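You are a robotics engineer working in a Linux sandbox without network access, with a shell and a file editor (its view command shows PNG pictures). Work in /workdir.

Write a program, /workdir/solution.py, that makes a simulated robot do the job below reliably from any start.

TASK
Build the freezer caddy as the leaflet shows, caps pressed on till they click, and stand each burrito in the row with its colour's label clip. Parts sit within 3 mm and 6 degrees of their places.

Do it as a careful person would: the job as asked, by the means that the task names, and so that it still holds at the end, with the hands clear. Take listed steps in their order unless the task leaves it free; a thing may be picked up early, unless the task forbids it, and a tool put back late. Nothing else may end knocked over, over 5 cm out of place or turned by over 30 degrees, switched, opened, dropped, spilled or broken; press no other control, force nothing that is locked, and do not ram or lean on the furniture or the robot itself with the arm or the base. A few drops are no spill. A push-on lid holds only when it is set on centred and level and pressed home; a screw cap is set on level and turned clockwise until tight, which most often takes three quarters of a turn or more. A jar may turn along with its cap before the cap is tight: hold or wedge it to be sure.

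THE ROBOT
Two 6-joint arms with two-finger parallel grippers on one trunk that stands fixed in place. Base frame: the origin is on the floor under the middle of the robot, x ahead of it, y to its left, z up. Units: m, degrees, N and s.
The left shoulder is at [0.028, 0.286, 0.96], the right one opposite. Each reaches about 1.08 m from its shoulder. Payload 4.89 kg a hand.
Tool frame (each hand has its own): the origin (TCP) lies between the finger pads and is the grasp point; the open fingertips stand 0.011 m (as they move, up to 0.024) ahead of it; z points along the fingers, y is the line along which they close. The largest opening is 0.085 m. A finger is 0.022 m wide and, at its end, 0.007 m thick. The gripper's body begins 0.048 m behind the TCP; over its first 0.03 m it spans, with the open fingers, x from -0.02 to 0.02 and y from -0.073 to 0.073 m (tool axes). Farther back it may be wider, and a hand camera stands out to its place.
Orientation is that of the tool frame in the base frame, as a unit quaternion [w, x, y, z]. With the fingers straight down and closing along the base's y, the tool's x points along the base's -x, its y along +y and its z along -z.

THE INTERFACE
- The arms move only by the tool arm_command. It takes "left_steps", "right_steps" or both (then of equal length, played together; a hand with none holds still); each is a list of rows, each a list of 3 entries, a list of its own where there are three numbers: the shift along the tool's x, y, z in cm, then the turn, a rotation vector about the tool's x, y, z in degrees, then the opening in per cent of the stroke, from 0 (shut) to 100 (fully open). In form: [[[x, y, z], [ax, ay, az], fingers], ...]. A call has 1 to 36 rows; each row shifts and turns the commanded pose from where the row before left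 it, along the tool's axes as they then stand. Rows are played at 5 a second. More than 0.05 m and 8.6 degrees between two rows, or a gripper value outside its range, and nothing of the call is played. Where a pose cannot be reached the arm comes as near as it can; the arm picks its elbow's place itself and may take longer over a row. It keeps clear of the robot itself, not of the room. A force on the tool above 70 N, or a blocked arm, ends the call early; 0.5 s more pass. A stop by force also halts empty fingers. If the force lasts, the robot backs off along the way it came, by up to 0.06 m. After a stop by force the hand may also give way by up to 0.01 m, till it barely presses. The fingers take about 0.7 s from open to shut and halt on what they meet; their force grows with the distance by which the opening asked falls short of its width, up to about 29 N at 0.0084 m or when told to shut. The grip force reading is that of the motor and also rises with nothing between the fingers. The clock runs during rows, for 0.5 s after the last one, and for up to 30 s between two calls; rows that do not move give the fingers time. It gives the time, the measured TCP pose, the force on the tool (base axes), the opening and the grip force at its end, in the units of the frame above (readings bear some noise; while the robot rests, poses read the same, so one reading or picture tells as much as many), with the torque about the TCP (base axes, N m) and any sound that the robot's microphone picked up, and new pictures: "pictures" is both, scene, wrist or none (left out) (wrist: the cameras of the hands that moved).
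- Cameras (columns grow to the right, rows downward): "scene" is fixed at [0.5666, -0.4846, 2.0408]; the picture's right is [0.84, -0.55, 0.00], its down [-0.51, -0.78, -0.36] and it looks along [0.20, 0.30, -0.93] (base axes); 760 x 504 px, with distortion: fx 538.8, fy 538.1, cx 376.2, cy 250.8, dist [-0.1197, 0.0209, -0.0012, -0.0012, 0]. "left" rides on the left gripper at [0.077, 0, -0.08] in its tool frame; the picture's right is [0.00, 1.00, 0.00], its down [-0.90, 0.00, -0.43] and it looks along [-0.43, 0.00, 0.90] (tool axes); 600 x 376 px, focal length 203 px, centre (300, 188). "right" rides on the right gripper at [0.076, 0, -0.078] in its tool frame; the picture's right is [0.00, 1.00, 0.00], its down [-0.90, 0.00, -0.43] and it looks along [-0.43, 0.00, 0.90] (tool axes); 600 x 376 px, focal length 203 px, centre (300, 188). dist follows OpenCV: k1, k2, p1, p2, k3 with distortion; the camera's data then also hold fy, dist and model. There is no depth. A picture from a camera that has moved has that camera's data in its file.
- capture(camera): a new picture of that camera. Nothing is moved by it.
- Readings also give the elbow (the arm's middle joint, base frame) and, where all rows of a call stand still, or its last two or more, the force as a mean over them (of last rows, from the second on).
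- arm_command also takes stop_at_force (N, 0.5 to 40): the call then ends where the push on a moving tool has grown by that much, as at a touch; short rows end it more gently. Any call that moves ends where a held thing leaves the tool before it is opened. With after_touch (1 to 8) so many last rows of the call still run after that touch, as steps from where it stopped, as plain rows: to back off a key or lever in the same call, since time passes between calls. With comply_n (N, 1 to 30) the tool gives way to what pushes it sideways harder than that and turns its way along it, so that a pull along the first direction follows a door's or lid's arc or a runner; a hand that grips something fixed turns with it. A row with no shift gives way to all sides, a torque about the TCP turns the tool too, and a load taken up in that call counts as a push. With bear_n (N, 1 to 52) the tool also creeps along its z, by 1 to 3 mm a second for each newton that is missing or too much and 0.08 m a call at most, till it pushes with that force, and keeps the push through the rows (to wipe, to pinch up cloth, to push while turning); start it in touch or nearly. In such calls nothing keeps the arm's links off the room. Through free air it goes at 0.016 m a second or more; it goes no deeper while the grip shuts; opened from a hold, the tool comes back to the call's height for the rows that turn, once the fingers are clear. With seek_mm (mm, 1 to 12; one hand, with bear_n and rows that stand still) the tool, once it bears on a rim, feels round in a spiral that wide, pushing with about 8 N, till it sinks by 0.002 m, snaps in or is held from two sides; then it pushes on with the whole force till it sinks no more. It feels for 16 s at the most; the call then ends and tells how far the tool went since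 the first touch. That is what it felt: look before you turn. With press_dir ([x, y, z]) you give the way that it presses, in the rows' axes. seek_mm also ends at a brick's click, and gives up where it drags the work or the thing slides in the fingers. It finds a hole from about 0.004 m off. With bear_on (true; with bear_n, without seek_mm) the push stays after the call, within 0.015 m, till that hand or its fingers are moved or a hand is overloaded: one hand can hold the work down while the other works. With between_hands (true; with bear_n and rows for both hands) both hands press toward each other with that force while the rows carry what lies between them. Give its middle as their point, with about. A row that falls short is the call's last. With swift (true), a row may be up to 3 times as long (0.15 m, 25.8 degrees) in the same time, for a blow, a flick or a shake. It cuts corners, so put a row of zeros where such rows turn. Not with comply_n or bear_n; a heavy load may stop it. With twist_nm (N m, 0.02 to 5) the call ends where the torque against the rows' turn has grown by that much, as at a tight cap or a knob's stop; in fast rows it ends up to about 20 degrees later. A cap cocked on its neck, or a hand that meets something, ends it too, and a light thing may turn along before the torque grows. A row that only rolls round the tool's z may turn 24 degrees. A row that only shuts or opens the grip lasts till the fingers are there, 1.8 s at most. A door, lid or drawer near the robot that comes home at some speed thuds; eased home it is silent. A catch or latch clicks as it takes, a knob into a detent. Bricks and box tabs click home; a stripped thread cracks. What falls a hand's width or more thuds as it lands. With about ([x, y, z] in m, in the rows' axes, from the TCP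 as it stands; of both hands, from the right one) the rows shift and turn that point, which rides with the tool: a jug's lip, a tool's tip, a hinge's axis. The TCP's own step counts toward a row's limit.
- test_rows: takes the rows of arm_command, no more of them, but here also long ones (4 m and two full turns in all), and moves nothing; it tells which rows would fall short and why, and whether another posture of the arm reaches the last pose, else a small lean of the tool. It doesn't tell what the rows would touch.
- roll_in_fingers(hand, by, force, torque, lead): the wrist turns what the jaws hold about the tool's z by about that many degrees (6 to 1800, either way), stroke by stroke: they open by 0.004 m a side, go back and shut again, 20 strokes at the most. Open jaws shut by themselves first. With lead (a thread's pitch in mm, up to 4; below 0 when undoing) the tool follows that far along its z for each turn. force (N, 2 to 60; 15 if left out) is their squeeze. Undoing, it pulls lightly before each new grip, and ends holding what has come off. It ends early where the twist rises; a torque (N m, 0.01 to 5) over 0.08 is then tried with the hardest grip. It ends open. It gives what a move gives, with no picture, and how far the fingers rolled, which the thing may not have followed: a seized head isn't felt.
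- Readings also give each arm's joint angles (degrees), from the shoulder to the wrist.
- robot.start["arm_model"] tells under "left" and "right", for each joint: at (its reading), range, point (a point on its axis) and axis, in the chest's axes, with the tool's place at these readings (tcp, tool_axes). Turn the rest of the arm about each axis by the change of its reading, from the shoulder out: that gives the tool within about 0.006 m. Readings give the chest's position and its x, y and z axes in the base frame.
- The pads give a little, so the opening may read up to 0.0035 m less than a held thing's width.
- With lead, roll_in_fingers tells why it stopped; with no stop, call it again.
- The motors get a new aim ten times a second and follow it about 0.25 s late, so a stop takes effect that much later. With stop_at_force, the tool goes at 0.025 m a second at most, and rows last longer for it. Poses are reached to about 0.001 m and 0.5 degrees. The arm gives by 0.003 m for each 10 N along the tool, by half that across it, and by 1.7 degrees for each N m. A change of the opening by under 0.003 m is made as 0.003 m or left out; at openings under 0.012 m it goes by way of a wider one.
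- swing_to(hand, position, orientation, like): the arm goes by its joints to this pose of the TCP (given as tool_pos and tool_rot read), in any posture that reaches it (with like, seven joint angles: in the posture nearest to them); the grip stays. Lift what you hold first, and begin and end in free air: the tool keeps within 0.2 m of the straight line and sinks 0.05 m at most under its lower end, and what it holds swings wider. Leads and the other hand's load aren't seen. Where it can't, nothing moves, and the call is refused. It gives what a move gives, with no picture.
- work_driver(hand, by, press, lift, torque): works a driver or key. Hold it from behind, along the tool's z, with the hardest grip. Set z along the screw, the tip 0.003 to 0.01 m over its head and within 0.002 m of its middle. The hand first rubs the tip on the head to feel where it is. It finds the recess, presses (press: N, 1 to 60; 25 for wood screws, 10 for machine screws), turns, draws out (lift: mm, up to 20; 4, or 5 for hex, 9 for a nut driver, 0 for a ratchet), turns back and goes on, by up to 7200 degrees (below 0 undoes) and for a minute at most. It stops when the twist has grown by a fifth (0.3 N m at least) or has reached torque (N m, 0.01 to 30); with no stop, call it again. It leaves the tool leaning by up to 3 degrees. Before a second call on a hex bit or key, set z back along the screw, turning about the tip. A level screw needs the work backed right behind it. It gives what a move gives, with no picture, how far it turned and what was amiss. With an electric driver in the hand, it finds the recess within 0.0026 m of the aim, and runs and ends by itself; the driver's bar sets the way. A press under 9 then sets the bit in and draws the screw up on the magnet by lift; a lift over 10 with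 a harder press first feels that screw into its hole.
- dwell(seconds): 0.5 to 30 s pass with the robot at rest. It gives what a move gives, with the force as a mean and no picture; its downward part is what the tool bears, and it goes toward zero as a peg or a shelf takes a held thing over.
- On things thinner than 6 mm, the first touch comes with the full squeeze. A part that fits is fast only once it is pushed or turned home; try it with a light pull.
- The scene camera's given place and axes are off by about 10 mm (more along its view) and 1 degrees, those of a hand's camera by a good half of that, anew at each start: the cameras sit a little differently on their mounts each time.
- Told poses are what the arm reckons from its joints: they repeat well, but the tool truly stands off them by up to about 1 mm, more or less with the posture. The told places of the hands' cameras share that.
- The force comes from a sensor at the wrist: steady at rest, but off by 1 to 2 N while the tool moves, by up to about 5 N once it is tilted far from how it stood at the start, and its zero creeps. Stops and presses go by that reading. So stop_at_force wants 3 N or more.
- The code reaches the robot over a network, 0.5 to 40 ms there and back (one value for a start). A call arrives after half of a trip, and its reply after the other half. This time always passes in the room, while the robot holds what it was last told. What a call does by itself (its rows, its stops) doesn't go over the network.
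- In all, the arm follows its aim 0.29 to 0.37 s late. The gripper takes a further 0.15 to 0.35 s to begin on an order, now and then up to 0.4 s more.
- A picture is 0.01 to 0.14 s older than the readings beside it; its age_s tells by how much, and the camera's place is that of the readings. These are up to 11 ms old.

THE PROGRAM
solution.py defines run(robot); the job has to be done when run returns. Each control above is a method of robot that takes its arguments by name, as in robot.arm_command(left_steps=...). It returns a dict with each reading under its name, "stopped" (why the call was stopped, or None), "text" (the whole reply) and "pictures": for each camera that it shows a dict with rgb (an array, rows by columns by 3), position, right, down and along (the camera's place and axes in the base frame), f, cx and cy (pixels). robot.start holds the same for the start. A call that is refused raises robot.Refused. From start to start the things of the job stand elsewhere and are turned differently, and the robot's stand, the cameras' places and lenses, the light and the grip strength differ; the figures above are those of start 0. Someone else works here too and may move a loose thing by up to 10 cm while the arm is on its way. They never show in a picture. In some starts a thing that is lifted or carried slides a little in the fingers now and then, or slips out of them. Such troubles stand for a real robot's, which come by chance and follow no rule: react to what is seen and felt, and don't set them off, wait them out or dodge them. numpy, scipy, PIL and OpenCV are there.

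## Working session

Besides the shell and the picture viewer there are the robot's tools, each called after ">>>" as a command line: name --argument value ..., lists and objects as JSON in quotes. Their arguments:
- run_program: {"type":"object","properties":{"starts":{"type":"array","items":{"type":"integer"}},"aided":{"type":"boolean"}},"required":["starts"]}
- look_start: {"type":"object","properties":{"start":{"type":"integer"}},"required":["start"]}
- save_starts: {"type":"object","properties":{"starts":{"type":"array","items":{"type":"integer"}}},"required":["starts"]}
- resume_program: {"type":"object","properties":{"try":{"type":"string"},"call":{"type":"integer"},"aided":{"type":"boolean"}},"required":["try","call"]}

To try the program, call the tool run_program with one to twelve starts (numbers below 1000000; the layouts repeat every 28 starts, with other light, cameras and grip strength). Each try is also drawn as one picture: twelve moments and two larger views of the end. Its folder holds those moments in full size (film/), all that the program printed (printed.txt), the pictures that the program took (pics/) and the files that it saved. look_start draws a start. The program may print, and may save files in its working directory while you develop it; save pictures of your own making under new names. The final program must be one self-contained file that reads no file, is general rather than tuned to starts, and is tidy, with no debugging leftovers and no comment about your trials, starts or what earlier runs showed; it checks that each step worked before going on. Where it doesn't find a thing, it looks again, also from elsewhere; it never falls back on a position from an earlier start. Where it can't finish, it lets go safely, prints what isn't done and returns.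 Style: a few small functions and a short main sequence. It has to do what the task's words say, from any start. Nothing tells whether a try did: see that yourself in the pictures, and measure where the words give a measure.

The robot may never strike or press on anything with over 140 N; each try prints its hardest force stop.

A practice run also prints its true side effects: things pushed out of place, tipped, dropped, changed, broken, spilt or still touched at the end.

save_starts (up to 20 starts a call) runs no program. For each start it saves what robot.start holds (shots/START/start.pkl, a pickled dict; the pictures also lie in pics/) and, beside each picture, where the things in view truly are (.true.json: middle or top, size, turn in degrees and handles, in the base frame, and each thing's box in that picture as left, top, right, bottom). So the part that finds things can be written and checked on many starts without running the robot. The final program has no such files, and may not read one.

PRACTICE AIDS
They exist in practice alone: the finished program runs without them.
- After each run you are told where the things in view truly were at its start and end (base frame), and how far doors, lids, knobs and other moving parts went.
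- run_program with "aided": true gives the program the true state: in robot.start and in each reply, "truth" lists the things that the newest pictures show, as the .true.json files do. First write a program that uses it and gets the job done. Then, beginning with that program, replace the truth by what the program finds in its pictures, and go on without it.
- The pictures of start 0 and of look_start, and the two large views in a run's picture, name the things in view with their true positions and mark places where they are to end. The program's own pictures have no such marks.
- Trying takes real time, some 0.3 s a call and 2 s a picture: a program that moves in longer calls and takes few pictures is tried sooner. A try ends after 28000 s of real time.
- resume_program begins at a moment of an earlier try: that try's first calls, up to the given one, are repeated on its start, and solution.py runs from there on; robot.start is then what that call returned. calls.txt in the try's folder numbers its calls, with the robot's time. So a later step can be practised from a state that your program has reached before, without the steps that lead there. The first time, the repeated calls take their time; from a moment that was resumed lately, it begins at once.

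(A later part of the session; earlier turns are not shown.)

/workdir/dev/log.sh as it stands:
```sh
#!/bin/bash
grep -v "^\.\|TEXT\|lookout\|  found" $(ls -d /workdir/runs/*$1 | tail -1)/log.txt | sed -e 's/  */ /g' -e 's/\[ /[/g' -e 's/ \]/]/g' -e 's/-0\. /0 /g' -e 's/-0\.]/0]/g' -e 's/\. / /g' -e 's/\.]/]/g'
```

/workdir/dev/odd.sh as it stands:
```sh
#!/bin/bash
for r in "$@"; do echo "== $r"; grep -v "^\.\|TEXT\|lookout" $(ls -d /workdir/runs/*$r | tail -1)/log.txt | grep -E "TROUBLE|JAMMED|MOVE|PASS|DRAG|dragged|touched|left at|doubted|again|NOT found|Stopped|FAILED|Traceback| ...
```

```bash
cd /workdir && cat src/h_*.py; cat dev/tail.py
```

```text
# ---------------------------------------------------------------- handling

def check_reach(arm, *poses):
    if not all(arm.reaches(pose, slack=5) for pose in poses):
        raise Misplanned(f"the {arm.name} arm would not reach")


def follow_part(bench, hold, part):
    """Look at the part with the hand that is about to grasp it; returns the hold for where it is now."""
    before, local = part.pose, part.local
    match = refit([bench.look(arm) for arm in (hold.arm, part.holder) if arm], part, bench.things, (8, 5, 3, 2))
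    print("   before grasp", round(match, 2), offset(before, part.pose).round(1))  #DBG
    if match < MATCH:
        part.local = local
    if match < TRACE:
        raise Trouble(f"the {part.shape.name} is not where it was")
    motion = part.pose @ inv(before)
    return hold._replace(tool=motion @ hold.tool, away=motion @ hold.away, above=motion @ hold.above)


def approach(bench, hold, part):
    """Bring the open fingers round a part, anew if it is not where it seemed to be; returns the hold."""
    seen = follow_part(bench, hold, part)
    for _ in range(3):
        hold = seen
        check_reach(hold.arm, hold.away, hold.tool, hold.above)
        hold.arm.move([hold.away, hold.tool], step=4, stop_at_force=6)
        seen = follow_part(bench, hold, part)
        if within(hold.tool, seen.tool, 5 + part.shape.rounding / 4, 10):
            return hold
    raise Trouble(f"the {part.shape.name} keeps moving")


def close_in(bench, hold, part):
    """Go to a part and shut the fingers on it; returns the hold as it was made."""
    arm, grasp = hold.arm, hold.grasp
    arm.grip(min(arm.opening, grasp.opening))
    bench.travel(arm, hold.away)
    arm.grip(grasp.opening)
    try:
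        hold = approach(bench, hold, part)
        arm.settle(hold.tool)
        arm.grip(0)
        print("   gripped", round(arm.gap, 1), offset(hold.tool, arm.pose).round(1), arm.force)  #DBG
        if not -3.5 < arm.gap - grasp.width < 7:
            raise Trouble(f"the {part.shape.name} was not grasped")
    except Trouble:
        arm.grip(grasp.opening)
        arm.follow([arm.pose @ shift(z=offset(arm.pose, hold.away)[2])], step=15)
        raise
    part.local, part.holder, arm.grasp, arm.sag = inv(grasp.pose), arm, grasp, part.shape.sag
    return hold


def take(bench, hold, part):
    """Grasp a part and lift it clear, unless it is in hand already."""
    if not part.holder:
        bench.stand_by(bench.other(hold.arm))
        hold.arm.move([close_in(bench, hold, part).above], step=10)


def post_lookout(bench, hold):
    """Bring the free hand's camera to where it sees the held part over its place, from another side if it can."""
    arm, lookout = hold.arm, bench.other(hold.arm)
    sweep = [link for tool in (hold.tool, hold.away) for link in arm.body(arm.posture(tool), hold.grasp.opening)]
    target = (2 * hold.pose + bench.base.pose)[:3, 3] / 3 + [0, 0, 20]
    heading = np.degrees(np.arctan2(*-(inv(bench.site) @ hold.tool)[1::-1, 0]))
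    stops = product((260, 320, 400), (55, 45), (45, 30, 60, 15, 80))
    for distance, tilt, side in sorted(stops, key=lambda stop: abs(90 - lookout.side * stop[2] - heading) < 25):
        pose = lookout.looking(target, bench.site @ pointing(90 - lookout.side * side, tilt), distance)
        if lookout.reaches(pose) and bench.margin(lookout, pose, sweep) > 25:
            print("   lookout", distance, tilt, side)  #DBG
            return bench.travel(lookout, pose)


def inspect(bench, arm, part, tight, starts, loose):
    """Refit the caddy and a part to both hands' pictures; returns how well the part matches.

    Small errors are allowed for first, then a caddy that was pushed, then a part that is far off."""
    views, base = (bench.look(arm), bench.look(bench.other(arm))), bench.base
    sights = list(product(views, {base, part, *bench.built()}))
    frames = {base: [1.5, 1.5, 0.7, 0, 0, 0.7], part: tight, views[1]: [1.2, 1.2, 1.2, 0.2, 0.2, 0.2]}
    before = [frame.local for frame in frames]  #DBG
    match = fit(sights, bench.things, frames)
    pushed = reconsider(bench, views, base, match[base], [base.local], [6, 6, 0, 0, 0, 3])
    if reconsider(bench, views, part, match[part], starts, loose) or pushed:
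        print("   (reconsidered)", pushed, round(match[base], 2), round(match[part], 2))  #DBG
        match = fit(sights, bench.things, frames)
    print("   inspect @%d" % views[0].n, round(match[bench.base], 2), round(match[part], 2), *[offset(b, f.local).round(1) for b, f in zip(before, frames)][:2], truth_error(bench, part))  #DBG
    if match[base] < MATCH * 0.7:
        raise Trouble("the caddy is not where it was")
    return match[part]


def find_in_hand(bench, arm, part):
    """See how the held part sits in the fingers, where it may have slid or swung; returns how well it matches."""
    swing, twist = 6 if part.shape.radius > 40 else 0.4, 4 if part.shape.rounding > 10 else 0.3
    starts = [inv(arm.pose) @ shift(z=-slide) @ arm.pose @ turn(y=swing * angle) @ part.local
              for slide, angle in product((0, 8, 16, 24), (0, 1.7, -1.7))]
    return inspect(bench, arm, part, [2, 0.3, 1, 0.2, 0.4, 0.2], starts, [5, twist / 2, 5, twist, swing, twist])


def lower(arm, part, tool, goal):
    """Push the held part straight down; tells whether it went home."""
    if part.shape is CAP:
        arm.follow([shift(z=-18) @ tool, tool], step=3, stop_at_force=20)
        return "snap" in arm.heard
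    arm.follow([shift(z=-4) @ tool, tool], step=2, stop_at_force=4.5)
    return not arm.stopped or (part.pose - goal)[2, 3] < (8 if part.shape.radius > 40 else 4.5)


def let_go(hold, part, local, holder=None):
    """Open the fingers and draw them back."""
    arm = hold.arm
    arm.grip(hold.grasp.opening)
    part.local, part.holder = local, holder
    arm.move([arm.pose @ inv(hold.tool) @ hold.away], step=10)


def check_seat(bench, arm, part):
    """See that a part has stayed in its place after the fingers left it."""
    seat, play = part.local, 3 if part.shape.rounding > 10 else 1
    match = inspect(bench, arm, part, [play, play, 0.7, play, play, 1],
                    [shift(z=lift) @ seat for lift in (0, 8, 16)], [play, play, 4, play, play, 1])
    if part.shape is not CAP and (match < TRACE or (part.local - seat)[2, 3] > 3 + 2 * play):
        part.attach(None)
        raise Trouble(f"the {part.shape.name} did not stay in its place")
    part.local = part.local if play > 1 else seat


def insert(bench, hold, part, goal):
    """Lower the held part into the caddy, trying a little to each side while it meets a rim."""
    arm, base = hold.arm, bench.base
    release, hover = inv(base.pose) @ hold.pose, shift(z=(hold.above - hold.tool)[2, 3])
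    bench.travel(arm, arm.drawn_in(shift(z=arm.sag) @ hold.above))
    post_lookout(bench, hold)
    for x, y in part.shape.offsets:
        match = find_in_hand(bench, arm, part)
        tool = base.pose @ release @ shift(x, y) @ inv(part.local)
        if match < (MATCH if x or y else 0) or not within(inv(arm.grasp.pose), part.local, 45, 25):
            raise Trouble(f"the {part.shape.name} sits badly in the fingers")
        check_reach(arm, hover @ tool, tool)
        arm.settle(hover @ tool)
        home = lower(arm, part, tool, base.pose @ goal)
        print("   lowered" if home else "   JAMMED", (x, y), bool(arm.stopped), arm.heard, offset(tool, arm.pose).round(1), arm.force, round(arm.gap, 1))  #DBG
        if home:
            break
        arm.move([hover @ tool], step=10)
    else:
        raise Trouble(f"the {part.shape.name} does not go home")
    let_go(hold, part, shift(z=(goal - release)[2, 3]) @ release, base)
    check_seat(bench, arm, part)


def free_spots(bench, part):
    """Other poses in which a part could rest, the handiest first."""
    shape, obstacles = part.shape, bench.without(part)[1:]
    if shape in PANELS:
        return bench.free_slots()

    def cost(place):
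        space = min(thing.shape.distance(placed(inv(thing.pose) @ place, np.array([[0, 0, 20]])))[0] for thing in obstacles)
        return place[0, 3] + norm((place - part.pose)[:2, 3]) + 6 * max(shape.radius + 60 - space, 0)

    places = sorted((bench.site @ shift(x, y) for x in range(-440, 441, 40) for y in range(-120, 121, 40)), key=cost)
    spots = (place @ turn(z=yaw) @ rest for place, rest, yaw in product(places[:24:2], shape.rests, range(0, 360, 30)))
    return (spot for spot in spots if clearance([Thing(shape, spot)], obstacles) > 15 and not within(spot, part.pose, 30, 20))


def check_spot(bench, arm, part):
    """See that a part is where it was left."""
    before = part.pose  #DBG
    match = refit([bench.look(arm)], part, bench.things, (14, 10, 6, 4, 2))
    print("   left at", round(match, 2), offset(before, part.pose).round(1), truth_error(bench, part))  #DBG
    if match < MATCH:
        raise Trouble(f"the {part.shape.name} did not stay where it was put")


def put_down(bench, hold, part):
    arm = hold.arm
    bench.travel(arm, arm.drawn_in(shift(z=arm.sag) @ hold.above))
    arm.follow([hold.above, shift(z=-15) @ hold.tool], step=2, stop_at_force=4.5)
    let_go(hold, part, hold.pose)
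    check_spot(bench, arm, part)


def set_aside(bench, part, goal=None, limit=np.inf):
    """Move a part to a free spot, if asked to one from where it can be taken to a goal at a limited cost.

    Tells whether there is such a spot."""
    shape, obstacles = part.shape, bench.without(part)
    takes = pickups(part, bench.arms, obstacles, shape.skews)

    def plans():
        for spot in free_spots(bench, part):
            then = [] if goal is None else direct(shape, pickups(Thing(shape, spot), bench.arms, obstacles), goal, obstacles, shape.drops)
            now = then is not None and total_cost(then) < limit and direct(shape, takes, spot, obstacles)
            if now:
                yield [*now, *then]

    plan = graspable(takes, obstacles) and min(islice(plans(), 6), key=total_cost, default=None)
    if plan:
        print("MOVE", shape.name, describe(bench, part), "to", describe(bench, Thing(shape, plan[1].pose)), *map(describe_hold, plan))  #DBG
        take(bench, plan[0], part)
        put_down(bench, plan[1], part)
    return bool(plan)


def hand_over(bench, part, goal):
    """Pass a part from one hand to the other, into a grasp that suits its goal. Tells whether there is a way."""
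    obstacles = bench.without(part)
    places = [placed(bench.site, np.array(place)) for place in product((-200, 0, 200), (-50,), (120, 170, 220))]
    plan = relay(part.shape, pickups(part, bench.arms, obstacles, part.shape.skews), goal, bench.arms, places, obstacles)
    if plan:
        print("PASS", part.shape.name, describe(bench, part), *map(describe_hold, plan), (inv(bench.site) @ plan[1].pose)[:3, 3])  #DBG
        first, give, receive = plan
        take(bench, first, part)
        bench.stand_by(receive.arm)
        bench.travel(give.arm, give.tool)
        close_in(bench, receive, part)
        give.arm.grip(give.grasp.opening)
        give.arm.move([give.away], step=10)
        bench.stand_by(give.arm)
    return bool(plan)


def drag(bench, part):
    """Slide a part out into the open with the fingertips pressed on it. Tells whether there is a way."""
    plan = not part.holder and haul(part, bench.site, bench.arms, bench.without(part))
    if plan:
        arm, tool, way = plan
        print("DRAG", part.shape.name, describe(bench, part), way @ bench.site[:3, :3], arm.name, arm.posture(tool).round())  #DBG
        bench.stand_by(bench.other(arm))
        arm.grip(0)
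        bench.travel(arm, shift(z=40) @ tool)
        arm.follow([shift(z=-10) @ tool], step=2, stop_at_force=3.5)
        print("   touched", offset(tool, arm.pose).round(1), arm.force)  #DBG
        arm.follow([shift(*way) @ arm.pose], step=7, bear_n=4, press_dir=list(-tool[2, :3]))
        print("   dragged", offset(shift(*way) @ tool, arm.pose).round(1), arm.force)  #DBG
        arm.move([shift(z=40) @ shift(*way) @ tool], step=10)
        part.local = shift(*way) @ part.pose
        check_spot(bench, arm, part)
    return bool(plan)


def rearrange(bench, parts, goal):
    """Make it easier to bring one of these parts to goal: by another grasp, or by more room round it."""
    ways = (hand_over, set_aside) if parts[0].shape in PANELS else (set_aside, hand_over)
    near = [thing for thing in bench.held_by(None)
            if isinstance(thing.shape, Part) and thing not in parts and clearance([thing], parts) < 30]
    if not (any(way(bench, part, goal) for way in ways for part in parts)
            or any(set_aside(bench, part) for part in near) or any(drag(bench, part) for part in parts + near)):
        raise Trouble(f"the {parts[0].shape.name} is out of reach")


def easiest(bench, parts, goal):
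    """The one of these like parts that is best taken straight to goal, and the holds for that, if there are any."""
    shape = parts[0].shape
    for skews in ((0,), shape.skews):
        plans = {part: direct(shape, pickups(part, bench.arms, bench.without(part), skews), goal,
                              bench.without(part), shape.drops) for part in parts}
        part = min(filter(plans.get, parts), key=lambda part: total_cost(plans[part]), default=None)
        if part:
            return part, plans[part]
    return None, None


def advance(bench, shape, goal):
    """Put a part of this shape into its place, or else where that can be done next."""
    target, loose = bench.base.pose @ goal, bench.loose(shape)
    parts = bench.loads() or [part for part in loose if part.askew] or loose
    if not parts:
        raise Trouble(f"no {shape.name} is in sight")
    part, holds = easiest(bench, parts, target)
    if not holds:
        rearrange(bench, parts, target)
    elif total_cost(holds) < FAIR or not set_aside(bench, part, target, FAIR):
        print(shape.name, describe(bench, part), *map(describe_hold, holds))  #DBG
        take(bench, holds[0], part)
        insert(bench, holds[1], part, goal)


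def recover(bench, side):
    """After trouble: feel what the hands still hold, lift them clear and look over everything again.

    A part other than a panel is then put down, to be grasped afresh."""
    for arm in bench.arms:
        for part in bench.held_by(arm):
            arm.sag = part.shape.sag * 2
            if not arm.still_holds():
                bench.things.remove(part)
        if bench.held_by(arm) or bench.margin(arm, arm.pose) < 8:
            arm.follow([shift(z=60) @ arm.pose], step=5, stop_at_force=8)
    views = look_round(bench, AROUND_BASE + OVER_COUNTER, side)
    relocate(bench, views)
    found = update(bench, views, anyhow=True)
    for thing in found:
        views += look_round(bench, CLOSE_UP, side, (inv(bench.site) @ thing.pose)[:3, 3])
    update(bench, views, anyhow=True, doubted=found)
    for part in bench.loads():
        if part.shape not in PANELS:
            set_aside(bench, part)


def install(bench, shape, goal):
    """Work at one step until its part is in place."""
    trouble, sides = None, [0, 35, -30, 15, 50]
    for _ in range(12):
        try:
            if trouble:
                recover(bench, sides.pop(0))
            if not bench.filled(goal):
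                advance(bench, shape, goal)
            if bench.filled(goal):
                return
            trouble = None
        except Trouble as error:
            print("TROUBLE", error, "@%d" % _R.n)  #DBG
            trouble = None if isinstance(error, Misplanned) else error
            if not sides:
                break
    raise trouble or Trouble(f"the {shape.name} is out of reach")


def withdraw(bench):
    """Put down whatever is still in hand and move the arms clear."""
    for part in bench.loads():
        with suppress(Trouble):
            set_aside(bench, part)
    for arm in bench.arms:
        with suppress(Trouble):
            for part in bench.held_by(arm):
                arm.follow([shift(z=-300) @ arm.pose], step=4, stop_at_force=5)
                arm.grip(arm.grasp.opening)
                part.attach(None)
                arm.follow([arm.pose @ shift(z=-60)], step=10)
            bench.stand_by(arm)


def run(robot):
    bench = Bench(robot)
    try:
        update(bench, find_base(bench) + look_round(bench, OVER_COUNTER))
        for shape, goal in STEPS:
            install(bench, shape, goal)
    except Trouble as trouble:
        missing = [shape.name for shape, goal in STEPS if not bench.filled(goal)]
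        print(f"Stopped, as {trouble}. Not in place: {', '.join(missing)}.")
    withdraw(bench)


# ---- development helpers
import pickle as _pickle, time as _time, traceback as _tb, io as _io
np.set_printoptions(suppress=True, linewidth=200, precision=2)
import builtins as _b
def print(*a):
    with open('log.txt', 'a') as f: _b.print(*a, file=f)
    if str(a[0]).startswith(('Stopped', 'END', 'Traceback')): _b.print(*a)
class _Rec:
    def __init__(s, robot): s.r, s.n, s.start, s.Refused, s.truth, s.t = robot, 0, robot.start, robot.Refused, {}, 0; s.note(robot.start)
    def note(s, r):
        s.t = r.get('time_s', s.t)
        for p in (r.get('pictures') or {}).values(): p['n'] = s.n
        if r.get('truth') is not None: s.truth = r['truth']
        if r.get('heard') and r['heard'] != 'snap': print('   HEARD', r['heard'], 'call', s.n)
        if r.get('stopped') and 'as much as was asked' not in r['stopped']: print('   STOPPED', r['stopped'], 'call', s.n)
        odd = [l for l in r.get('text', '').split('\n') if l and 'joints allow' not in l and not l.startswith(('left_', 'right_', 'chest', 'time', 'heard', 'stopped', 'picture'))]
        if odd and 'time_s' in r and s.n: print('   TEXT', odd, s.n)
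        return r
    def arm_command(s, **k):
        s.n += 1
        if _D.get('now') and _D['now'][0] == _D.get('phase'):
            key = [a for a in k if a.endswith('_steps')][0]; rows = k[key]
            if rows[0][2] == 0 and len(rows) > 2:
                cut = max(int(_D['now'][1] * (len(rows) - 2 if _D['phase'] != 'lower' else 8)), 0); gap = (_B[0].arms[key[0] == 'r'].gap + 9) / .85
                tail = (rows[cut:cut + 3] + [[[0, 0, 0], [0, 0, 0], 0]] * 6)[:6]
                k = {key: rows[:cut][:30] + [[a, b, gap] for a, b, _ in tail]}
                r = s.note(s.r.arm_command(**k)); s.n += 1
                print('INJECT', _D.pop('now'), 'row', cut, 'of', len(rows), 'at', (inv(_B[0].site) @ np.r_[np.multiply(r[key[:-5] + 'tool_pos'], 1000), 1])[:3].round(), '@%d' % s.n)
                r = s.note(s.r.arm_command(**{key: [[[0, 0, 0], [0, 0, 0], 0]] * 6})); r['stopped'] = 'the held thing left the tool'
                return r
        return s.note(s.r.arm_command(**k))
    def capture(s, **k): s.n += 1; return s.note(s.r.capture(**k))
    def dwell(s, **k): s.n += 1; return s.note(s.r.dwell(**k))
def describe(bench, t):
    P = inv(bench.site) @ t.pose
    up = int(np.argmax(abs(P[2, :3]))); ax = 0 if up == 2 or 'burr' not in t.shape.name else 2
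    return '@%d t%d (%.0f %.0f %.0f up%s%s yaw %.0f) %s' % (_R.n, _R.t, *P[:3, 3], '+-'[int(P[2, up] < 0)], 'xyz'[up], np.degrees(np.arctan2(P[1, ax], P[0, ax])), truth_error(bench, t))
def describe_hold(h):
    p = h.arm.posture(h.tool)
    return '[%s c%.0f t%.0f r%.0f e%.0f s%.0f o%.0f g(%.0f %.0f)]' % (h.arm.name[0].upper(), h.cost, np.degrees(np.arccos(min(1, -h.tool[2, 2]))), np.degrees(np.arcsin(h.tool[2, 1])), p[2], p[5], h.grasp.opening, h.grasp.pose[0, 3], h.grasp.pose[2, 3])
def truth_error(bench, t):
    c = [o for o in _R.truth if o['name'].split()[-1] == t.shape.name.split()[-1]]
    if not c: return ''
    o = min(c, key=lambda o: norm(np.multiply(o['centre'], 1000) - t.pose[:3, 3]))
    return 'TRUE%s tilt %s' % (((np.multiply(o['centre'], 1000) - t.pose[:3, 3]) @ bench.site[:3, :3]).round(1), o.get('tilt'))
class _P(_pickle.Pickler):
    def persistent_id(s, o):
        if isinstance(o, type) and o.__name__ in ('Thing', 'Frame', 'View', 'Arm', 'Bench', 'Grasp', 'Hold'): return ('global', o.__name__)
        if isinstance(o, Shape):
            n = [k for k, v in globals().items() if v is o]
            return ('global', n[0]) if n else ('fingers', [g for g in range(-2, 90) if fingers(g) is o][0])
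        if isinstance(o, _Rec): return ('none',)
        if isinstance(o, np.ndarray) and o.size > 20000: return ('none',)
_vi = View.__init__
def _vinit(self, arm, picture, *a):
    _vi(self, arm, picture, *a); self.n, self.arm = picture['n'], arm
    if _B[0] is not None:
        with open('state.pkl', 'ab') as f: _B[0].truth = _R.truth; _P(f).dump((self.n, self, _B[0]))
View.__init__ = _vinit
_B = [None]; _bi = Bench.__init__
def _binit(self, robot): _bi(self, robot); _B[0] = self
Bench.__init__ = _binit
_D = {}
def _phased(f, name):
    def g(*a, **k):
        old = _D.get('phase'); _D['phase'] = name if name != 'carry' or a[0].held_by(a[1]) else None
        try: return f(*a, **k)
        finally: _D['phase'] = old
    return g
Bench.travel, take, lower = _phased(Bench.travel, 'carry'), _phased(take, 'lift'), _phased(lower, 'lower')
_install = install
def install(bench, shape, goal):
    i = [g is goal for _, g in STEPS].index(True)
    if i > _CFG.get('last', 99): return
    rng = np.random.default_rng([_R.seed, i, _CFG.get('seed', 0)]); _D.pop('now', None)
    if i in _CFG.get('drops', {}): _D['now'] = _CFG['drops'][i]
    elif rng.random() < _CFG.get('p', 0): _D['now'] = (str(rng.choice(['carry', 'lower', 'lift'], p=[.8, .1, .1])), round(rng.random(), 2))
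    try: _install(bench, shape, goal)
    except Trouble as t:
        print('FAILED', i, shape.name, t, '@%d' % _R.n); _D['fails'] = _D.get('fails', 0) + 1
        if not _CFG.get('p') or _D['fails'] > 1 or bench.loads(): raise
def _resume(robot):
    import base64
    class U(_pickle.Unpickler):
        def persistent_load(s, p): return None if p[0] == 'none' else fingers(p[1]) if p[0] == 'fingers' else globals()[p[1]]
    b = _B[0] = U(_io.BytesIO(base64.b64decode(_CFG['state']))).load()[2]; b.robot = robot
    for a in b.arms: a.robot = robot; a.read(robot.start)
    try:
        if _CFG.get('recover'): recover(b, 0)
        for shape, goal in STEPS: install(b, shape, goal)
    except Trouble as t: print('Stopped', t)
    withdraw(b)
_run = _resume if 'state' in _CFG else run
def run(robot):
    global _R
    _R = _Rec(robot); _R.n = _CFG.get('n', 0); _R.seed = int(abs(robot.start['left_tool_pos'][0] * 1e4 + robot.start['right_tool_pos'][1] * 1e7)); t0 = _time.process_time()
    try: _run(_R)
    except Exception: print(_tb.format_exc())
    print('END calls', _R.n, 'time', _R.t, 'cpu', round(_time.process_time() - t0))
```

>>> run_program --starts '[59,60,67,71]' --aided true

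```text
start 59: the program ran to its end; ended at 1611 s after 598 calls; force stops 0; side effects: none; picture: runs/024_start59/film.png
truly, at the start (base frame, m): caddy base middle [0.775, 0.08, 0.951], turned -72.0 degrees; side panel middle [0.687, 0.288, 0.948], turned -72.0 degrees; end panel middle [0.592, 0.258, 0.948], turned -72.0 degrees; short divider middle [0.777, -0.155, 0.948], turned -72.0 degrees; side panel middle [0.735, 0.304, 0.948], turned -72.0 degrees; end panel middle [0.64, 0.273, 0.948], turned -72.0 degrees; short divider middle [0.825, -0.14, 0.948], turned -72.0 degrees; long divider middle [0.872, -0.125, 0.948], turned -72.0 degrees; label clip middle [0.665, -0.061, 0.927], turned -144.0 degrees; frozen burrito middle [0.543, 0.403, 0.931], turned 18.0 degrees; frozen burrito middle [0.611, 0.442, 0.931], turned 19.0 degrees; frozen burrito middle [0.746, 0.484, 0.931], turned 3.0 degrees; label clip middle [0.979, -0.184, 0.927], turned -133.0 degrees; frozen burrito middle [0.781, -0.346, 0.931], turned 11.0 degrees; frozen burrito middle [0.852, -0.31, 0.931], turned -161.0 degrees; frozen burrito middle [1.044, -0.239, 0.931], turned -179.0 degrees
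truly, at the end (base frame, m): caddy base middle [0.775, 0.081, 0.951], turned -72.0 degrees; side panel middle [0.828, 0.098, 0.952], turned 108.0 degrees; end panel middle [0.8, 0.001, 0.952], turned -162.0 degrees; short divider middle [0.766, 0.108, 0.952], turned 18.0 degrees; side panel middle [0.721, 0.064, 0.952], turned -72.0 degrees; end panel middle [0.749, 0.161, 0.952], turned 18.0 degrees; short divider middle [0.783, 0.055, 0.952], turned 18.0 degrees; long divider middle [0.775, 0.082, 0.952], turned -72.0 degrees; label clip middle [0.721, 0.064, 0.983], turned -72.0 degrees; frozen burrito middle [0.749, 0.073, 0.977], turned -29.0 degrees; frozen burrito middle [0.728, 0.125, 0.977], turned -41.0 degrees; frozen burrito middle [0.765, 0.017, 0.977], turned 18.0 degrees; label clip middle [0.829, 0.098, 0.983], turned 108.0 degrees; frozen burrito middle [0.785, 0.141, 0.977], turned 34.0 degrees; frozen burrito middle [0.801, 0.091, 0.977], turned 63.0 degrees; frozen burrito middle [0.818, 0.038, 0.977], turned 62.0 degrees
END calls 598 time 1610.6 cpu 229

start 60: the program ran to its end; ended at 1270 s after 485 calls; force stops 0; side effects: none; picture: runs/024_start60/film.png
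truly, at the start (base frame, m): caddy base middle [0.775, 0.08, 0.951], turned -72.0 degrees; side panel middle [0.687, 0.289, 0.948], turned -72.0 degrees; end panel middle [0.592, 0.258, 0.948], turned -72.0 degrees; short divider middle [0.777, -0.155, 0.948], turned -72.0 degrees; side panel middle [0.735, 0.304, 0.948], turned -72.0 degrees; end panel middle [0.64, 0.273, 0.948], turned -72.0 degrees; short divider middle [0.825, -0.14, 0.948], turned -72.0 degrees; long divider middle [0.872, -0.125, 0.948], turned -72.0 degrees; label clip middle [0.687, -0.082, 0.927], turned 80.0 degrees; frozen burrito middle [0.541, 0.402, 0.931], turned -2.0 degrees; frozen burrito middle [0.61, 0.442, 0.931], turned 19.0 degrees; frozen burrito middle [0.805, 0.491, 0.931], turned 50.0 degrees; label clip middle [0.969, -0.246, 0.927], turned -42.0 degrees; frozen burrito middle [0.78, -0.333, 0.931], turned 13.0 degrees; frozen burrito middle [0.852, -0.31, 0.931], turned -161.0 degrees; frozen burrito middle [0.928, -0.287, 0.931], turned -152.0 degrees
truly, at the end (base frame, m): caddy base middle [0.773, 0.082, 0.951], turned -72.0 degrees; side panel middle [0.827, 0.099, 0.952], turned -72.0 degrees; end panel middle [0.799, 0.001, 0.952], turned -162.0 degrees; short divider middle [0.765, 0.109, 0.952], turned 18.0 degrees; side panel middle [0.72, 0.065, 0.952], turned -72.0 degrees; end panel middle [0.748, 0.162, 0.952], turned 17.0 degrees; short divider middle [0.782, 0.056, 0.952], turned 18.0 degrees; long divider middle [0.773, 0.082, 0.952], turned -73.0 degrees; label clip middle [0.72, 0.065, 0.983], turned 108.0 degrees; frozen burrito middle [0.746, 0.073, 0.977], turned -13.0 degrees; frozen burrito middle [0.764, 0.016, 0.977], turned 17.0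 degrees; frozen burrito middle [0.733, 0.125, 0.977], turned -42.0 degrees; label clip middle [0.827, 0.098, 0.983], turned -72.0 degrees; frozen burrito middle [0.785, 0.141, 0.977], turned 33.0 degrees; frozen burrito middle [0.799, 0.091, 0.977], turned 61.0 degrees; frozen burrito middle [0.818, 0.038, 0.977], turned 62.0 degrees
END calls 485 time 1269.5 cpu 150

start 67: the program ran to its end; ended at 1441 s after 549 calls; force stops 0; side effects: none; picture: runs/024_start67/film.png
truly, at the start (base frame, m): caddy base middle [0.846, -0.061, 0.951], turned -72.0 degrees; side panel middle [0.758, 0.147, 0.948], turned -72.0 degrees; end panel middle [0.663, 0.117, 0.948], turned -72.0 degrees; short divider middle [0.848, -0.297, 0.948], turned -72.0 degrees; side panel middle [0.806, 0.162, 0.948], turned -72.0 degrees; end panel middle [0.71, 0.132, 0.948], turned -72.0 degrees; short divider middle [0.896, -0.281, 0.948], turned -72.0 degrees; long divider middle [0.943, -0.266, 0.948], turned -72.0 degrees; label clip middle [0.712, -0.225, 0.927], turned -52.0 degrees; frozen burrito middle [0.609, 0.278, 0.931], turned 14.0 degrees; frozen burrito middle [0.869, 0.299, 0.931], turned 57.0 degrees; frozen burrito middle [0.739, 0.357, 0.931], turned 27.0 degrees; label clip middle [0.802, -0.215, 0.927], turned 172.0 degrees; frozen burrito middle [0.85, -0.474, 0.931], turned 13.0 degrees; frozen burrito middle [0.935, -0.461, 0.931], turned -158.0 degrees; frozen burrito middle [1.141, -0.379, 0.931], turned -125.0 degrees
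truly, at the end (base frame, m): caddy base middle [0.843, -0.061, 0.951], turned -73.0 degrees; side panel middle [0.897, -0.044, 0.952], turned -73.0 degrees; end panel middle [0.868, -0.142, 0.952], turned -163.0 degrees; short divider middle [0.835, -0.034, 0.952], turned 17.0 degrees; side panel middle [0.789, -0.078, 0.952], turned -73.0 degrees; end panel middle [0.819, 0.019, 0.952], turned -163.0 degrees; short divider middle [0.851, -0.088, 0.952], turned 17.0 degrees; long divider middle [0.843, -0.061, 0.952], turned 107.0 degrees; label clip middle [0.789, -0.078, 0.983], turned -73.0 degrees; frozen burrito middle [0.833, -0.123, 0.977], turned 16.0 degrees; frozen burrito middle [0.8, -0.016, 0.977], turned -88.0 degrees; frozen burrito middle [0.819, -0.07, 0.977], turned -28.0 degrees; label clip middle [0.897, -0.044, 0.983], turned 107.0 degrees; frozen burrito middle [0.854, 0.0, 0.977], turned 34.0 degrees; frozen burrito middle [0.867, -0.051, 0.977], turned 62.0 degrees; frozen burrito middle [0.884, -0.106, 0.977], turned 89.0 degrees
END calls 549 time 1441.0 cpu 175

start 71: the program ran to its end; ended at 1804 s after 627 calls; force stops 0; side effects: none; picture: runs/024_start71/film.png
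truly, at the start (base frame, m): caddy base middle [0.81, -0.026, 0.951], turned -72.0 degrees; side panel middle [0.723, 0.182, 0.948], turned -72.0 degrees; end panel middle [0.627, 0.152, 0.948], turned -72.0 degrees; short divider middle [0.813, -0.261, 0.948], turned -72.0 degrees; side panel middle [0.77, 0.198, 0.948], turned -72.0 degrees; end panel middle [0.675, 0.167, 0.948], turned -72.0 degrees; short divider middle [0.86, -0.246, 0.948], turned -72.0 degrees; long divider middle [0.908, -0.231, 0.948], turned -72.0 degrees; label clip middle [0.728, -0.133, 0.915], turned 105.0 degrees; frozen burrito middle [0.573, 0.313, 0.931], turned 14.0 degrees; frozen burrito middle [0.646, 0.336, 0.931], turned 19.0 degrees; frozen burrito middle [0.809, 0.373, 0.931], turned -8.0 degrees; label clip middle [0.743, -0.356, 0.927], turned -73.0 degrees; frozen burrito middle [0.815, -0.447, 0.931], turned 11.0 degrees; frozen burrito middle [0.887, -0.416, 0.931], turned -161.0 degrees; frozen burrito middle [1.072, -0.333, 0.931], turned -129.0 degrees
truly, at the end (base frame, m): caddy base middle [0.81, -0.026, 0.951], turned -72.0 degrees; side panel middle [0.863, -0.009, 0.952], turned -72.0 degrees; end panel middle [0.836, -0.107, 0.952], turned -162.0 degrees; short divider middle [0.801, 0.001, 0.952], turned 18.0 degrees; side panel middle [0.756, -0.043, 0.952], turned -72.0 degrees; end panel middle [0.784, 0.054, 0.952], turned 18.0 degrees; short divider middle [0.818, -0.052, 0.952], turned 18.0 degrees; long divider middle [0.809, -0.026, 0.952], turned 108.0 degrees; label clip middle [0.756, -0.043, 0.983], turned 108.0 degrees; frozen burrito middle [0.782, -0.034, 0.977], turned -13.0 degrees; frozen burrito middle [0.765, 0.019, 0.977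], turned -43.0 degrees; frozen burrito middle [0.799, -0.094, 0.977], turned 14.0 degrees; label clip middle [0.864, -0.01, 0.983], turned -72.0 degrees; frozen burrito middle [0.821, 0.038, 0.977], turned 17.0 degrees; frozen burrito middle [0.836, -0.017, 0.977], turned 48.0 degrees; frozen burrito middle [0.853, -0.069, 0.977], turned 63.0 degrees
END calls 627 time 1803.8 cpu 230
```

```bash
cd /workdir && dev/odd.sh 024_start{59,60,67,71} 2>&1 | cut -c1-150 | head -80; grep -c "snap" runs/024_start*/log.txt
```

```text
== 024_start59
 STOPPED row 7 (left hand): the held thing left the tool call 51
 NOT F side panel 0.27 @84 (-167 -0 38 up+z yaw 3) TRUE[-10.8 10.7 0] tilt 26
 NOT F side panel 0.27 @84 (-167 -0 38 up+z yaw 3) TRUE[-10.8 10.7 0] tilt 26
TROUBLE the left arm did not arrive: row 21 (left hand): the force on the tool changed by as much as was asked; the comm
 F side panel 0.8 askew @122 (-177 7 35 up+z yaw -177) TRUE[0.2 0.5 0.4] tilt 37
PASS side panel @138 (-177 6 35 up+z yaw 3) TRUE[0.4 0.6 0.3] tilt 37 [R c119 t53 r-53 e70 s79 o70 g(-56 0)] [R c324 t44
MOVE green clip @407 (306 130 17 up+z yaw -62) TRUE[0.6 -0.1 0] tilt 0 to @407 (80 -120 17 up+z yaw 90) TRUE[-80.6 67 56
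 left at 0.81 [0.4 0.3 0 0 0 0.2] TRUE[-0.4 -1.2 0] tilt 0
MOVE green burrito @559 (376 177 21 up+y yaw -12) TRUE[1.6 0.6 0] tilt 90 to @559 (400 80 21 up+x yaw -30) TRUE[-22.6 97
 left at 0.86 [0 7.5 -5.2 4.7 0 -0] TRUE[-1.8 0.7 0] tilt 90
== 024_start60
 JAMMED (0, 0.0) True [0.5 -0.1 -63.5 -0.3 0.1 0.1] [-0.1 0.1 1.7] 3.9
  x4
MOVE green clip @318 (368 91 17 up+z yaw 30) TRUE[1 1 0] tilt 0 to @318 (40 -120 17 up+z yaw 90) TRUE[-41.7 64.9 56] til
 left at 0.95 [0.8 -0.5 0 0 0 -0.3] TRUE[-1.7 -1.7 0] tilt 0
== 024_start67
 JAMMED (0, 0.0) True [-14.7 0.3 -54.1 -0.1 0 0.5] [0.6 -0.6 -1.5] 4.0
  x7
 STOPPED row 5 (right hand): the held thing left the tool call 438
 F green burrito 0.81 @472 (373 -122 21 up+y yaw -10) TRUE[-0.5 0.3 0] tilt 90
== 024_start71
 STOPPED row 5 (right hand): the held thing left the tool call 142
 F short divider 0.69 @177 (228 -70 38 up+z yaw 1) TRUE[0 -1.1 0] tilt 0
 F green clip 0.47 @177 (298 -163 17 up+z yaw -4) TRUE[1.5 -1.9 0] tilt 0
 F short divider 0.76 @208 (229 -70 38 up+z yaw 0) TRUE[-0.1 -1.1 0] tilt 0
 F green clip 0.59 @208 (300 -164 17 up+z yaw -1) TRUE[0 -0.9 0] tilt 0
MOVE red clip @348 (82 -112 5 up+y yaw 177) TRUE[0 0.2 0] tilt 90 to @348 (80 -120 5 up-y yaw -150) TRUE[2.5 7.8 0] tilt
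 left at 0.89 [0.4 0 0.6 0 0.9 -0] TRUE[0.5 -1.3 0] tilt 90
MOVE red clip @362 (80 -121 5 up-y yaw -151) TRUE[0.5 -1.3 0] tilt 90 to @362 (80 -120 17 up+z yaw 60) TRUE[0.4 -2.1 -12
 left at 1.0 [0.8 0 0 0 0 0.9] TRUE[-0.3 -0.5 0] tilt 0
TROUBLE the green clip is not where it was @410
TROUBLE the green clip is not where it was @450
TROUBLE the right arm would not reach @570
runs/024_start59/log.txt:4
runs/024_start60/log.txt:4
runs/024_start67/log.txt:4
runs/024_start71/log.txt:4
```

View /workdir/runs/024_start71/film.png

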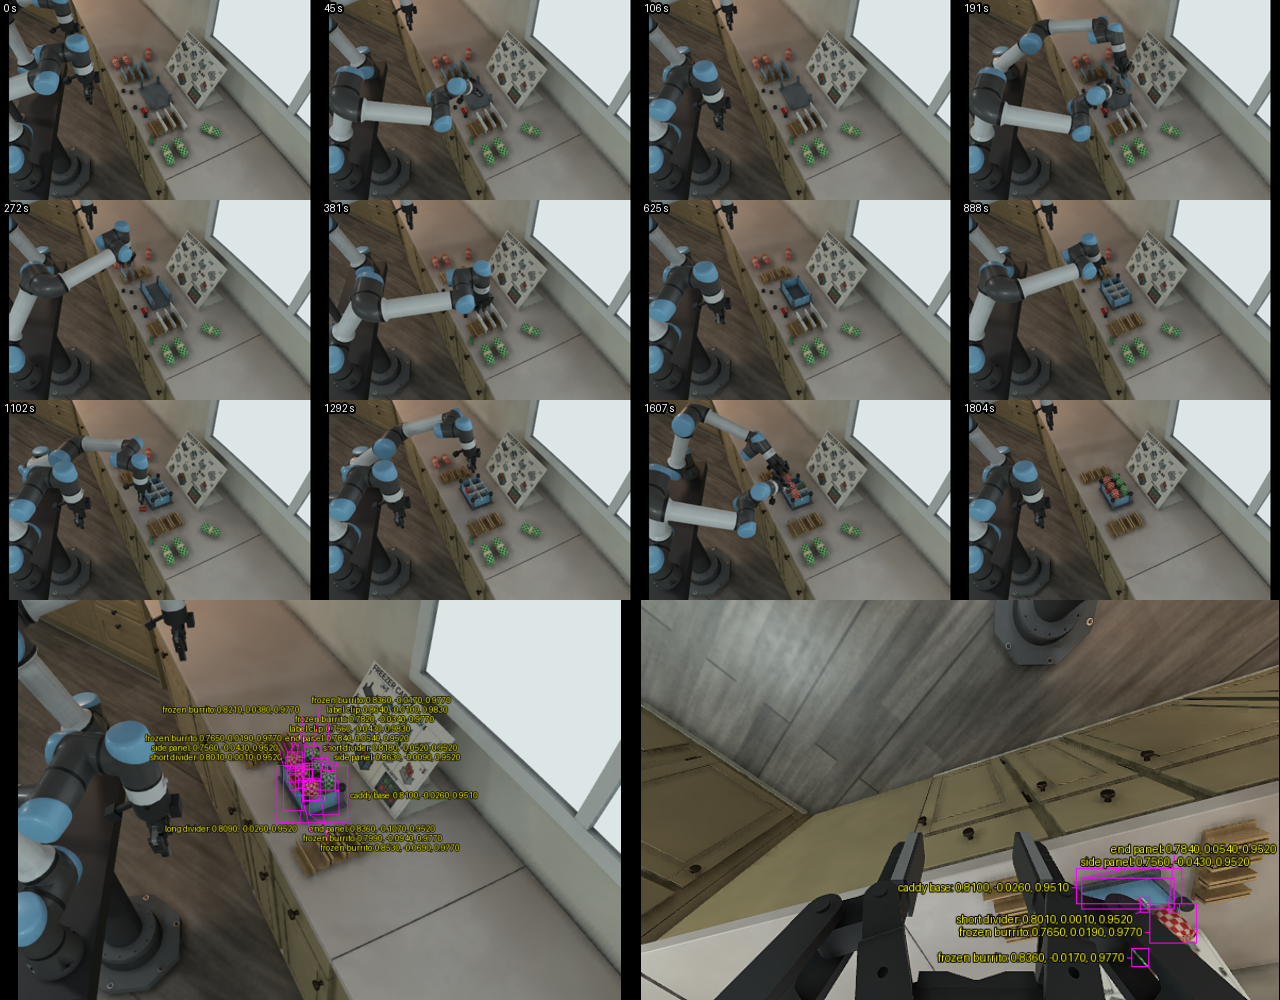

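```bash
cd /workdir && dev/log.sh 024_start71 | cut -c1-200 | awk '/@38[0-9]|@39[0-9]/{p=1} p' | head -50; echo; dev/log.sh 024_start59 | cut -c1-200 | sed -n 18,50p
```

```text
red clip @380 t1082 (80 -119 17 up+z yaw 61) TRUE[-0.3 -0.5 0] tilt 0 [L c1 t0 r-0 e31 s19 o22 g(-0 25)] [L c6 t0 r0 e33 s-48 o22 g(-0 25)]
 before grasp 0.88 [-1 -0.5 0 0 0 -1.5]
 before grasp 0.99 [-0.3 0.2 0 0 0 0.1]
 gripped 9.7 [-0.2 0.8 -0.6 0.3 -0.5 0.4] [0.5 1.9 -0.1]
 inspect @395 0.79 0.84 [0.8 -1.1 -0.8 0 0 -0.1] [0.2 0 -0.9 0 0 0] TRUE[-0.2 -0.2 0.8] tilt 1
 lowered (0, 0.0) False [-0.2 0.1 -0.2 -0.1 0 -0.2] [0.9 1.7 0.5] 9.7
 inspect @403 0.81 0.92 [0.3 0.1 0 0 0 0.1] [0.6 -0.3 -0.7 -0.7 0.1 -0.4] TRUE[-1.2 0 0.7] tilt 0
green clip @404 t1131 (300 -164 17 up+z yaw -1) TRUE[0 -0.9 0] tilt 0 [L c19 t45 r0 e30 s-30 o22 g(-12 21)] [L c25 t45 r0 e59 s-55 o22 g(-12 21)]
 before grasp 0.4 [-3.1 0.3 0 0 0 -1.4]
 before grasp 0.14 [0.3 -2.4 0 0 0 0.5]
TROUBLE the green clip is not where it was @410
 caddy 0.69 [3.9 -6.5 -0.6 0 0 3.8] [5.1 -2.5 0.6 0 0 0.1]
green clip @442 t1241 (298 -163 17 up+z yaw -3) TRUE[1.9 -2.2 0] tilt 0 [L c22 t45 r0 e30 s-32 o22 g(-12 21)] [L c25 t45 r0 e60 s-55 o22 g(-12 21)]
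 before grasp 0.34 [-2.6 -1.1 0 0 0 -1.9]
 before grasp 0.19 [0.1 -1.6 0 0 0 -1.4]
TROUBLE the green clip is not where it was @450
 caddy 0.75 [-232.9 -8.9 -0.8 0 0 -52.6] [4.8 -2.6 0.8 0 0 0.1]
green clip @481 t1368 (299 -165 17 up+z yaw -5) TRUE[0.5 0.6 0] tilt 0 [L c24 t45 r0 e28 s-34 o22 g(-12 21)] [L c25 t45 r0 e60 s-55 o22 g(-12 21)]
 before grasp 0.27 [-3.1 1.5 0 0 0 -0.5]
 before grasp 0.29 [2.1 0.6 0 0 0 -0.5]
 gripped 9.7 [0 -0.4 -0.5 -0.1 -0.2 -0.1] [2.7 -0.1 2.3]
 inspect @493 0.77 0.68 [0 0.5 -1.3 0 0 -0.2] [-1.2 -0.1 -1.5 0 0 0] TRUE[1.3 -0.3 0.8] tilt 1
 lowered (0, 0.0) True [1.1 -0.4 0 -0.2 -0.1 -0.1] [3.3 -1 2.4] 9.7
 inspect @501 0.76 0.76 [-0.4 -0.2 0.3 0 0 0.2] [0.1 -0.5 -0.1 -0.1 -0.5 -0.1] TRUE[1.1 0.2 0.3] tilt 0
red burrito @502 t1442 (-376 118 21 up+y yaw -26) TRUE[-0.4 -1.1 0] tilt 90 [L c26 t53 r0 e52 s45 o52 g(-6 36)] [L c16 t37 r0 e50 s45 o52 g(-6 36)]
 before grasp 0.67 [0 0 -0.6 0 1 0]
 before grasp 0.58 [-0.3 0 0.5 0 -0.4 0]
 gripped 41.6 [0.2 0.2 -0.6 0.2 0.1 -0.2] [2.6 -0.6 5.2]
 (reconsidered) False 0.81 0.48
 inspect @513 0.81 0.6 [0.8 0.3 0.4 0 0 -0.2] [1.6 -0.1 -1.9 3.2 -1.1 -0.6] TRUE[-0.9 -0.4 0.8] tilt 180
 lowered (0, 0) True [1.5 -0.4 -0.7 0.6 -0.5 0.1] [2.5 0.7 1] 41.6
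 inspect @520 0.78 0.82 [-0.1 0.2 0.3 0 0 0.1] [-2.5 -3.4 -0.1 3.7 -0.4 0] TRUE[1.9 -0.6 -0.4] tilt 180
red burrito @521 t1501 (-390 -126 21 up+y yaw 177) TRUE[0.1 -0.4 0] tilt 90 [L c23 t45 r0 e90 s-49 o52 g(-7 42)] [L c21 t45 r0 e80 s9 o52 g(-7 42)]
 before grasp 0.91 [-0.1 0 -0.3 0 -0.9 0]
 before grasp 0.79 [-0.1 0 0.6 0 -0.4 0]
 gripped 41.6 [-0.2 0.1 -0.2 0 0 0.2] [-0.2 1.6 1.4]
 inspect @531 0.74 0.71 [-1.5 0 0.1 0 0 -0.3] [0.7 0 -1.3 0 0 0] TRUE[0.6 -0.2 -0.3] tilt 1
 lowered (0, 0) False [-0.1 -0.2 -0.5 0 0.2 -0.1] [3.5 0.1 -1.3] 41.6
 inspect @540 0.79 0.85 [1.5 0.1 -0.4 0 0 0.3] [-0.8 0.2 0 0.5 0.9 0] TRUE[-0.5 -0.9 -0.2] tilt 0
red burrito @541 t1556 (-390 -50 21 up+y yaw -179) TRUE[0.1 0.3 0] tilt 90 [L c22 t45 r0 e78 s-50 o52 g(-7 35)] [L c19 t45 r0 e91 s-21 o52 g(-7 35)]
 before grasp 0.9 [0 0 0.3 0 1 0]
 before grasp 0.82 [-0.2 0 0 0 -0.3 0]
 gripped 41.6 [0.4 -0.3 -0.3 0 -0.2 0.4] [-1.8 1.9 1.4]
 inspect @554 0.74 0.69 [-0.1 -0.9 -0.3 0 0 0] [0.3 0.2 -0.4 0 -0.2 0] TRUE[0.6 -0.1 0.6] tilt 0
 lowered (0, 0) True [0.2 -0.1 -0.5 0.4 0.3 0.3] [3.8 -0.7 1.9] 41.6
 inspect @563 0.68 0.87 [0.5 0.1 -0.1 0 0 0.1] [-1 0.5 -0.2 1.6 -0.3 0] TRUE[-0.1 -0.8 0.5] tilt 0
green burrito @564 t1613 (408 -125 21 up+y yaw -6) TRUE[0.1 1.8 0] tilt 90 [R c30 t60 r-0 e32 s-32 o52 g(-5 37)] [R c12 t30 r0 e64 s10 o52 g(-5 37)]
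 before grasp 0.76 [1.8 0 0.1 0 2.3 0]
TROUBLE the right arm would not reach @570
green burrito @570 t1639 (408 -123 21 up+y yaw -4) TRUE[-0.2 0 0] tilt 90 [R c26 t53 r-0 e32 s-35 o52 g(-6 43)] [R c16 t37 r0 e69 s-5 o52 g(-6 43)]

 before grasp 0.8 [0.9 -0.6 -0.6 1 -0.5 0.2]
 before grasp 0.94 [-1 0.8 0.6 0.1 0.6 0.5]
 gripped 60.0 [-0.2 -0.6 -0.5 0 0 0] [-1.5 0.8 1.1]
 before grasp 0.9 [1.1 -1.8 -0.1 0.8 0 0.1]
 before grasp 0.88 [-0.1 0.4 -0.1 0.1 0.1 -0.1]
 gripped 4.1 [0.1 0.4 0.1 -0.1 0.1 0.2] [-0.5 -1.7 -0.1]
side panel @160 t516 (-201 -50 119 up+y yaw -136) TRUE[-0.7 0.7 1.1] tilt 47 [L c0 t47 r47 e66 s127 o21 g(-0 26)] [L c3 t0 r0 e40 s-59 o21 g(-0 26)]
 inspect @164 0.78 0.87 [0 -0.2 -0.2 0 0 0] [0.3 0 0.8 0 0 -0.1] TRUE[-0.1 -0.4 1.1] tilt 1
 lowered (0, 0.0) True [0.5 0.4 -0.1 -0.1 0.5 0.2] [-0.5 -0.2 0.1] 4.1
 inspect @173 0.7 0.99 [-0.3 0.3 0.2 0 0 0] [0.2 0.3 0 0.4 0.1 -0.3] TRUE[-0.2 -0.6 0.4] tilt 0
side panel @174 t553 (-228 26 38 up+z yaw 3) TRUE[0 -0.8 0] tilt 2 [L c4 t0 r0 e80 s-73 o21 g(-0 26)] [L c3 t0 r0 e65 s-54 o21 g(-0 26)]
 before grasp 0.93 [-0.3 0.5 0 0 0 -0.2]
 before grasp 0.87 [0 -0.4 0 0 0 -0.1]
 gripped 4.1 [-0.5 -0.5 -0.4 -0.3 -0.1 0.3] [-0.9 -0.4 0.3]
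 inspect @187 0.77 0.94 [0.3 -0.3 0 0 0 -0.2] [-0.5 0.1 -0.4 0.1 0.1 -0.1] TRUE[0 -0.5 -0.1] tilt 0
 lowered (0, 0.0) True [0 0 -0.6 0.1 0.1 -0.1] [-0.9 0.1 0.8] 4.1
 inspect @194 0.71 0.99 [-0.5 0.3 -0.4 0 0 -0.1] [0.4 -0.6 0.2 0.3 -0.1 0.2] TRUE[0.5 -0.3 0.5] tilt 0
end panel @195 t601 (-223 -125 38 up+z yaw 2) TRUE[1.1 1 0] tilt 0 [R c6 t0 r0 e30 s66 o21 g(-12 26)] [R c3 t0 r0 e37 s-3 o21 g(-12 26)]
 before grasp 0.74 [0.7 1.1 0 0 0 0.6]
 before grasp 0.89 [-0.6 0.1 0 0 0 -0.4]
 gripped 4.1 [-0.2 0.2 0 0 0 -0.1] [-0.3 0.4 0.8]
 inspect @209 0.73 0.85 [0.6 -0.1 0.5 0 0 0.3] [0 -0.1 0.1 0 0.1 0] TRUE[-0.6 -0.9 -0.1] tilt 0
 lowered (0, 0.0) True [-0.5 -0.3 -0.4 0 0.1 0] [-1.1 0.2 1.4] 4.1
 inspect @216 0.7 0.96 [0.3 0 0.2 0 0 0.1] [0 0.2 -0.2 -0.1 0.2 -0.4] TRUE[-0.9 -0.7 0.2] tilt 0
end panel @217 t659 (-224 -75 38 up+z yaw 2) TRUE[-0.4 0.5 0] tilt 0 [L c4 t0 r0 e96 s-71 o21 g(-0 26)] [L c1 t0 r0 e68 s28 o21 g(-0 26)]
 before grasp 0.6 [-0.3 0.3 0 0 0 0.5]
 before grasp 0.49 [-0.2 0.4 0 0 0 -0.2]
 gripped 4.1 [0.3 0 0.1 -0.1 0.1 0] [0.5 0.5 0.3]
 inspect @229 0.75 0.88 [-0.7 0.1 0 0 0 -0.1] [0.8 0 0 0 0 0.1] TRUE[0.6 -1 -0.9] tilt 0
 lowered (0, 0.0) True [0 0.1 0.2 0.1 0.1 0] [-0.5 0 0.2] 4.1
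 inspect @238 0.69 0.99 [-0.3 0 -0.9 0 0 -0.1] [0 -0.5 -0.1 0.3 0.1 0.1] TRUE[0.6 -0.7 1] tilt 0
short divider @239 t713 (225 -57 38 up+z yaw 3) TRUE[0 -0.2 0] tilt 0 [L c6 t15 r0 e29 s-44 o21 g(-3 26)] [L c5 t15 r0 e73 s33 o21 g(-3 26)]
 before grasp 0.89 [0.2 -0.1 0 0 0 0]
```

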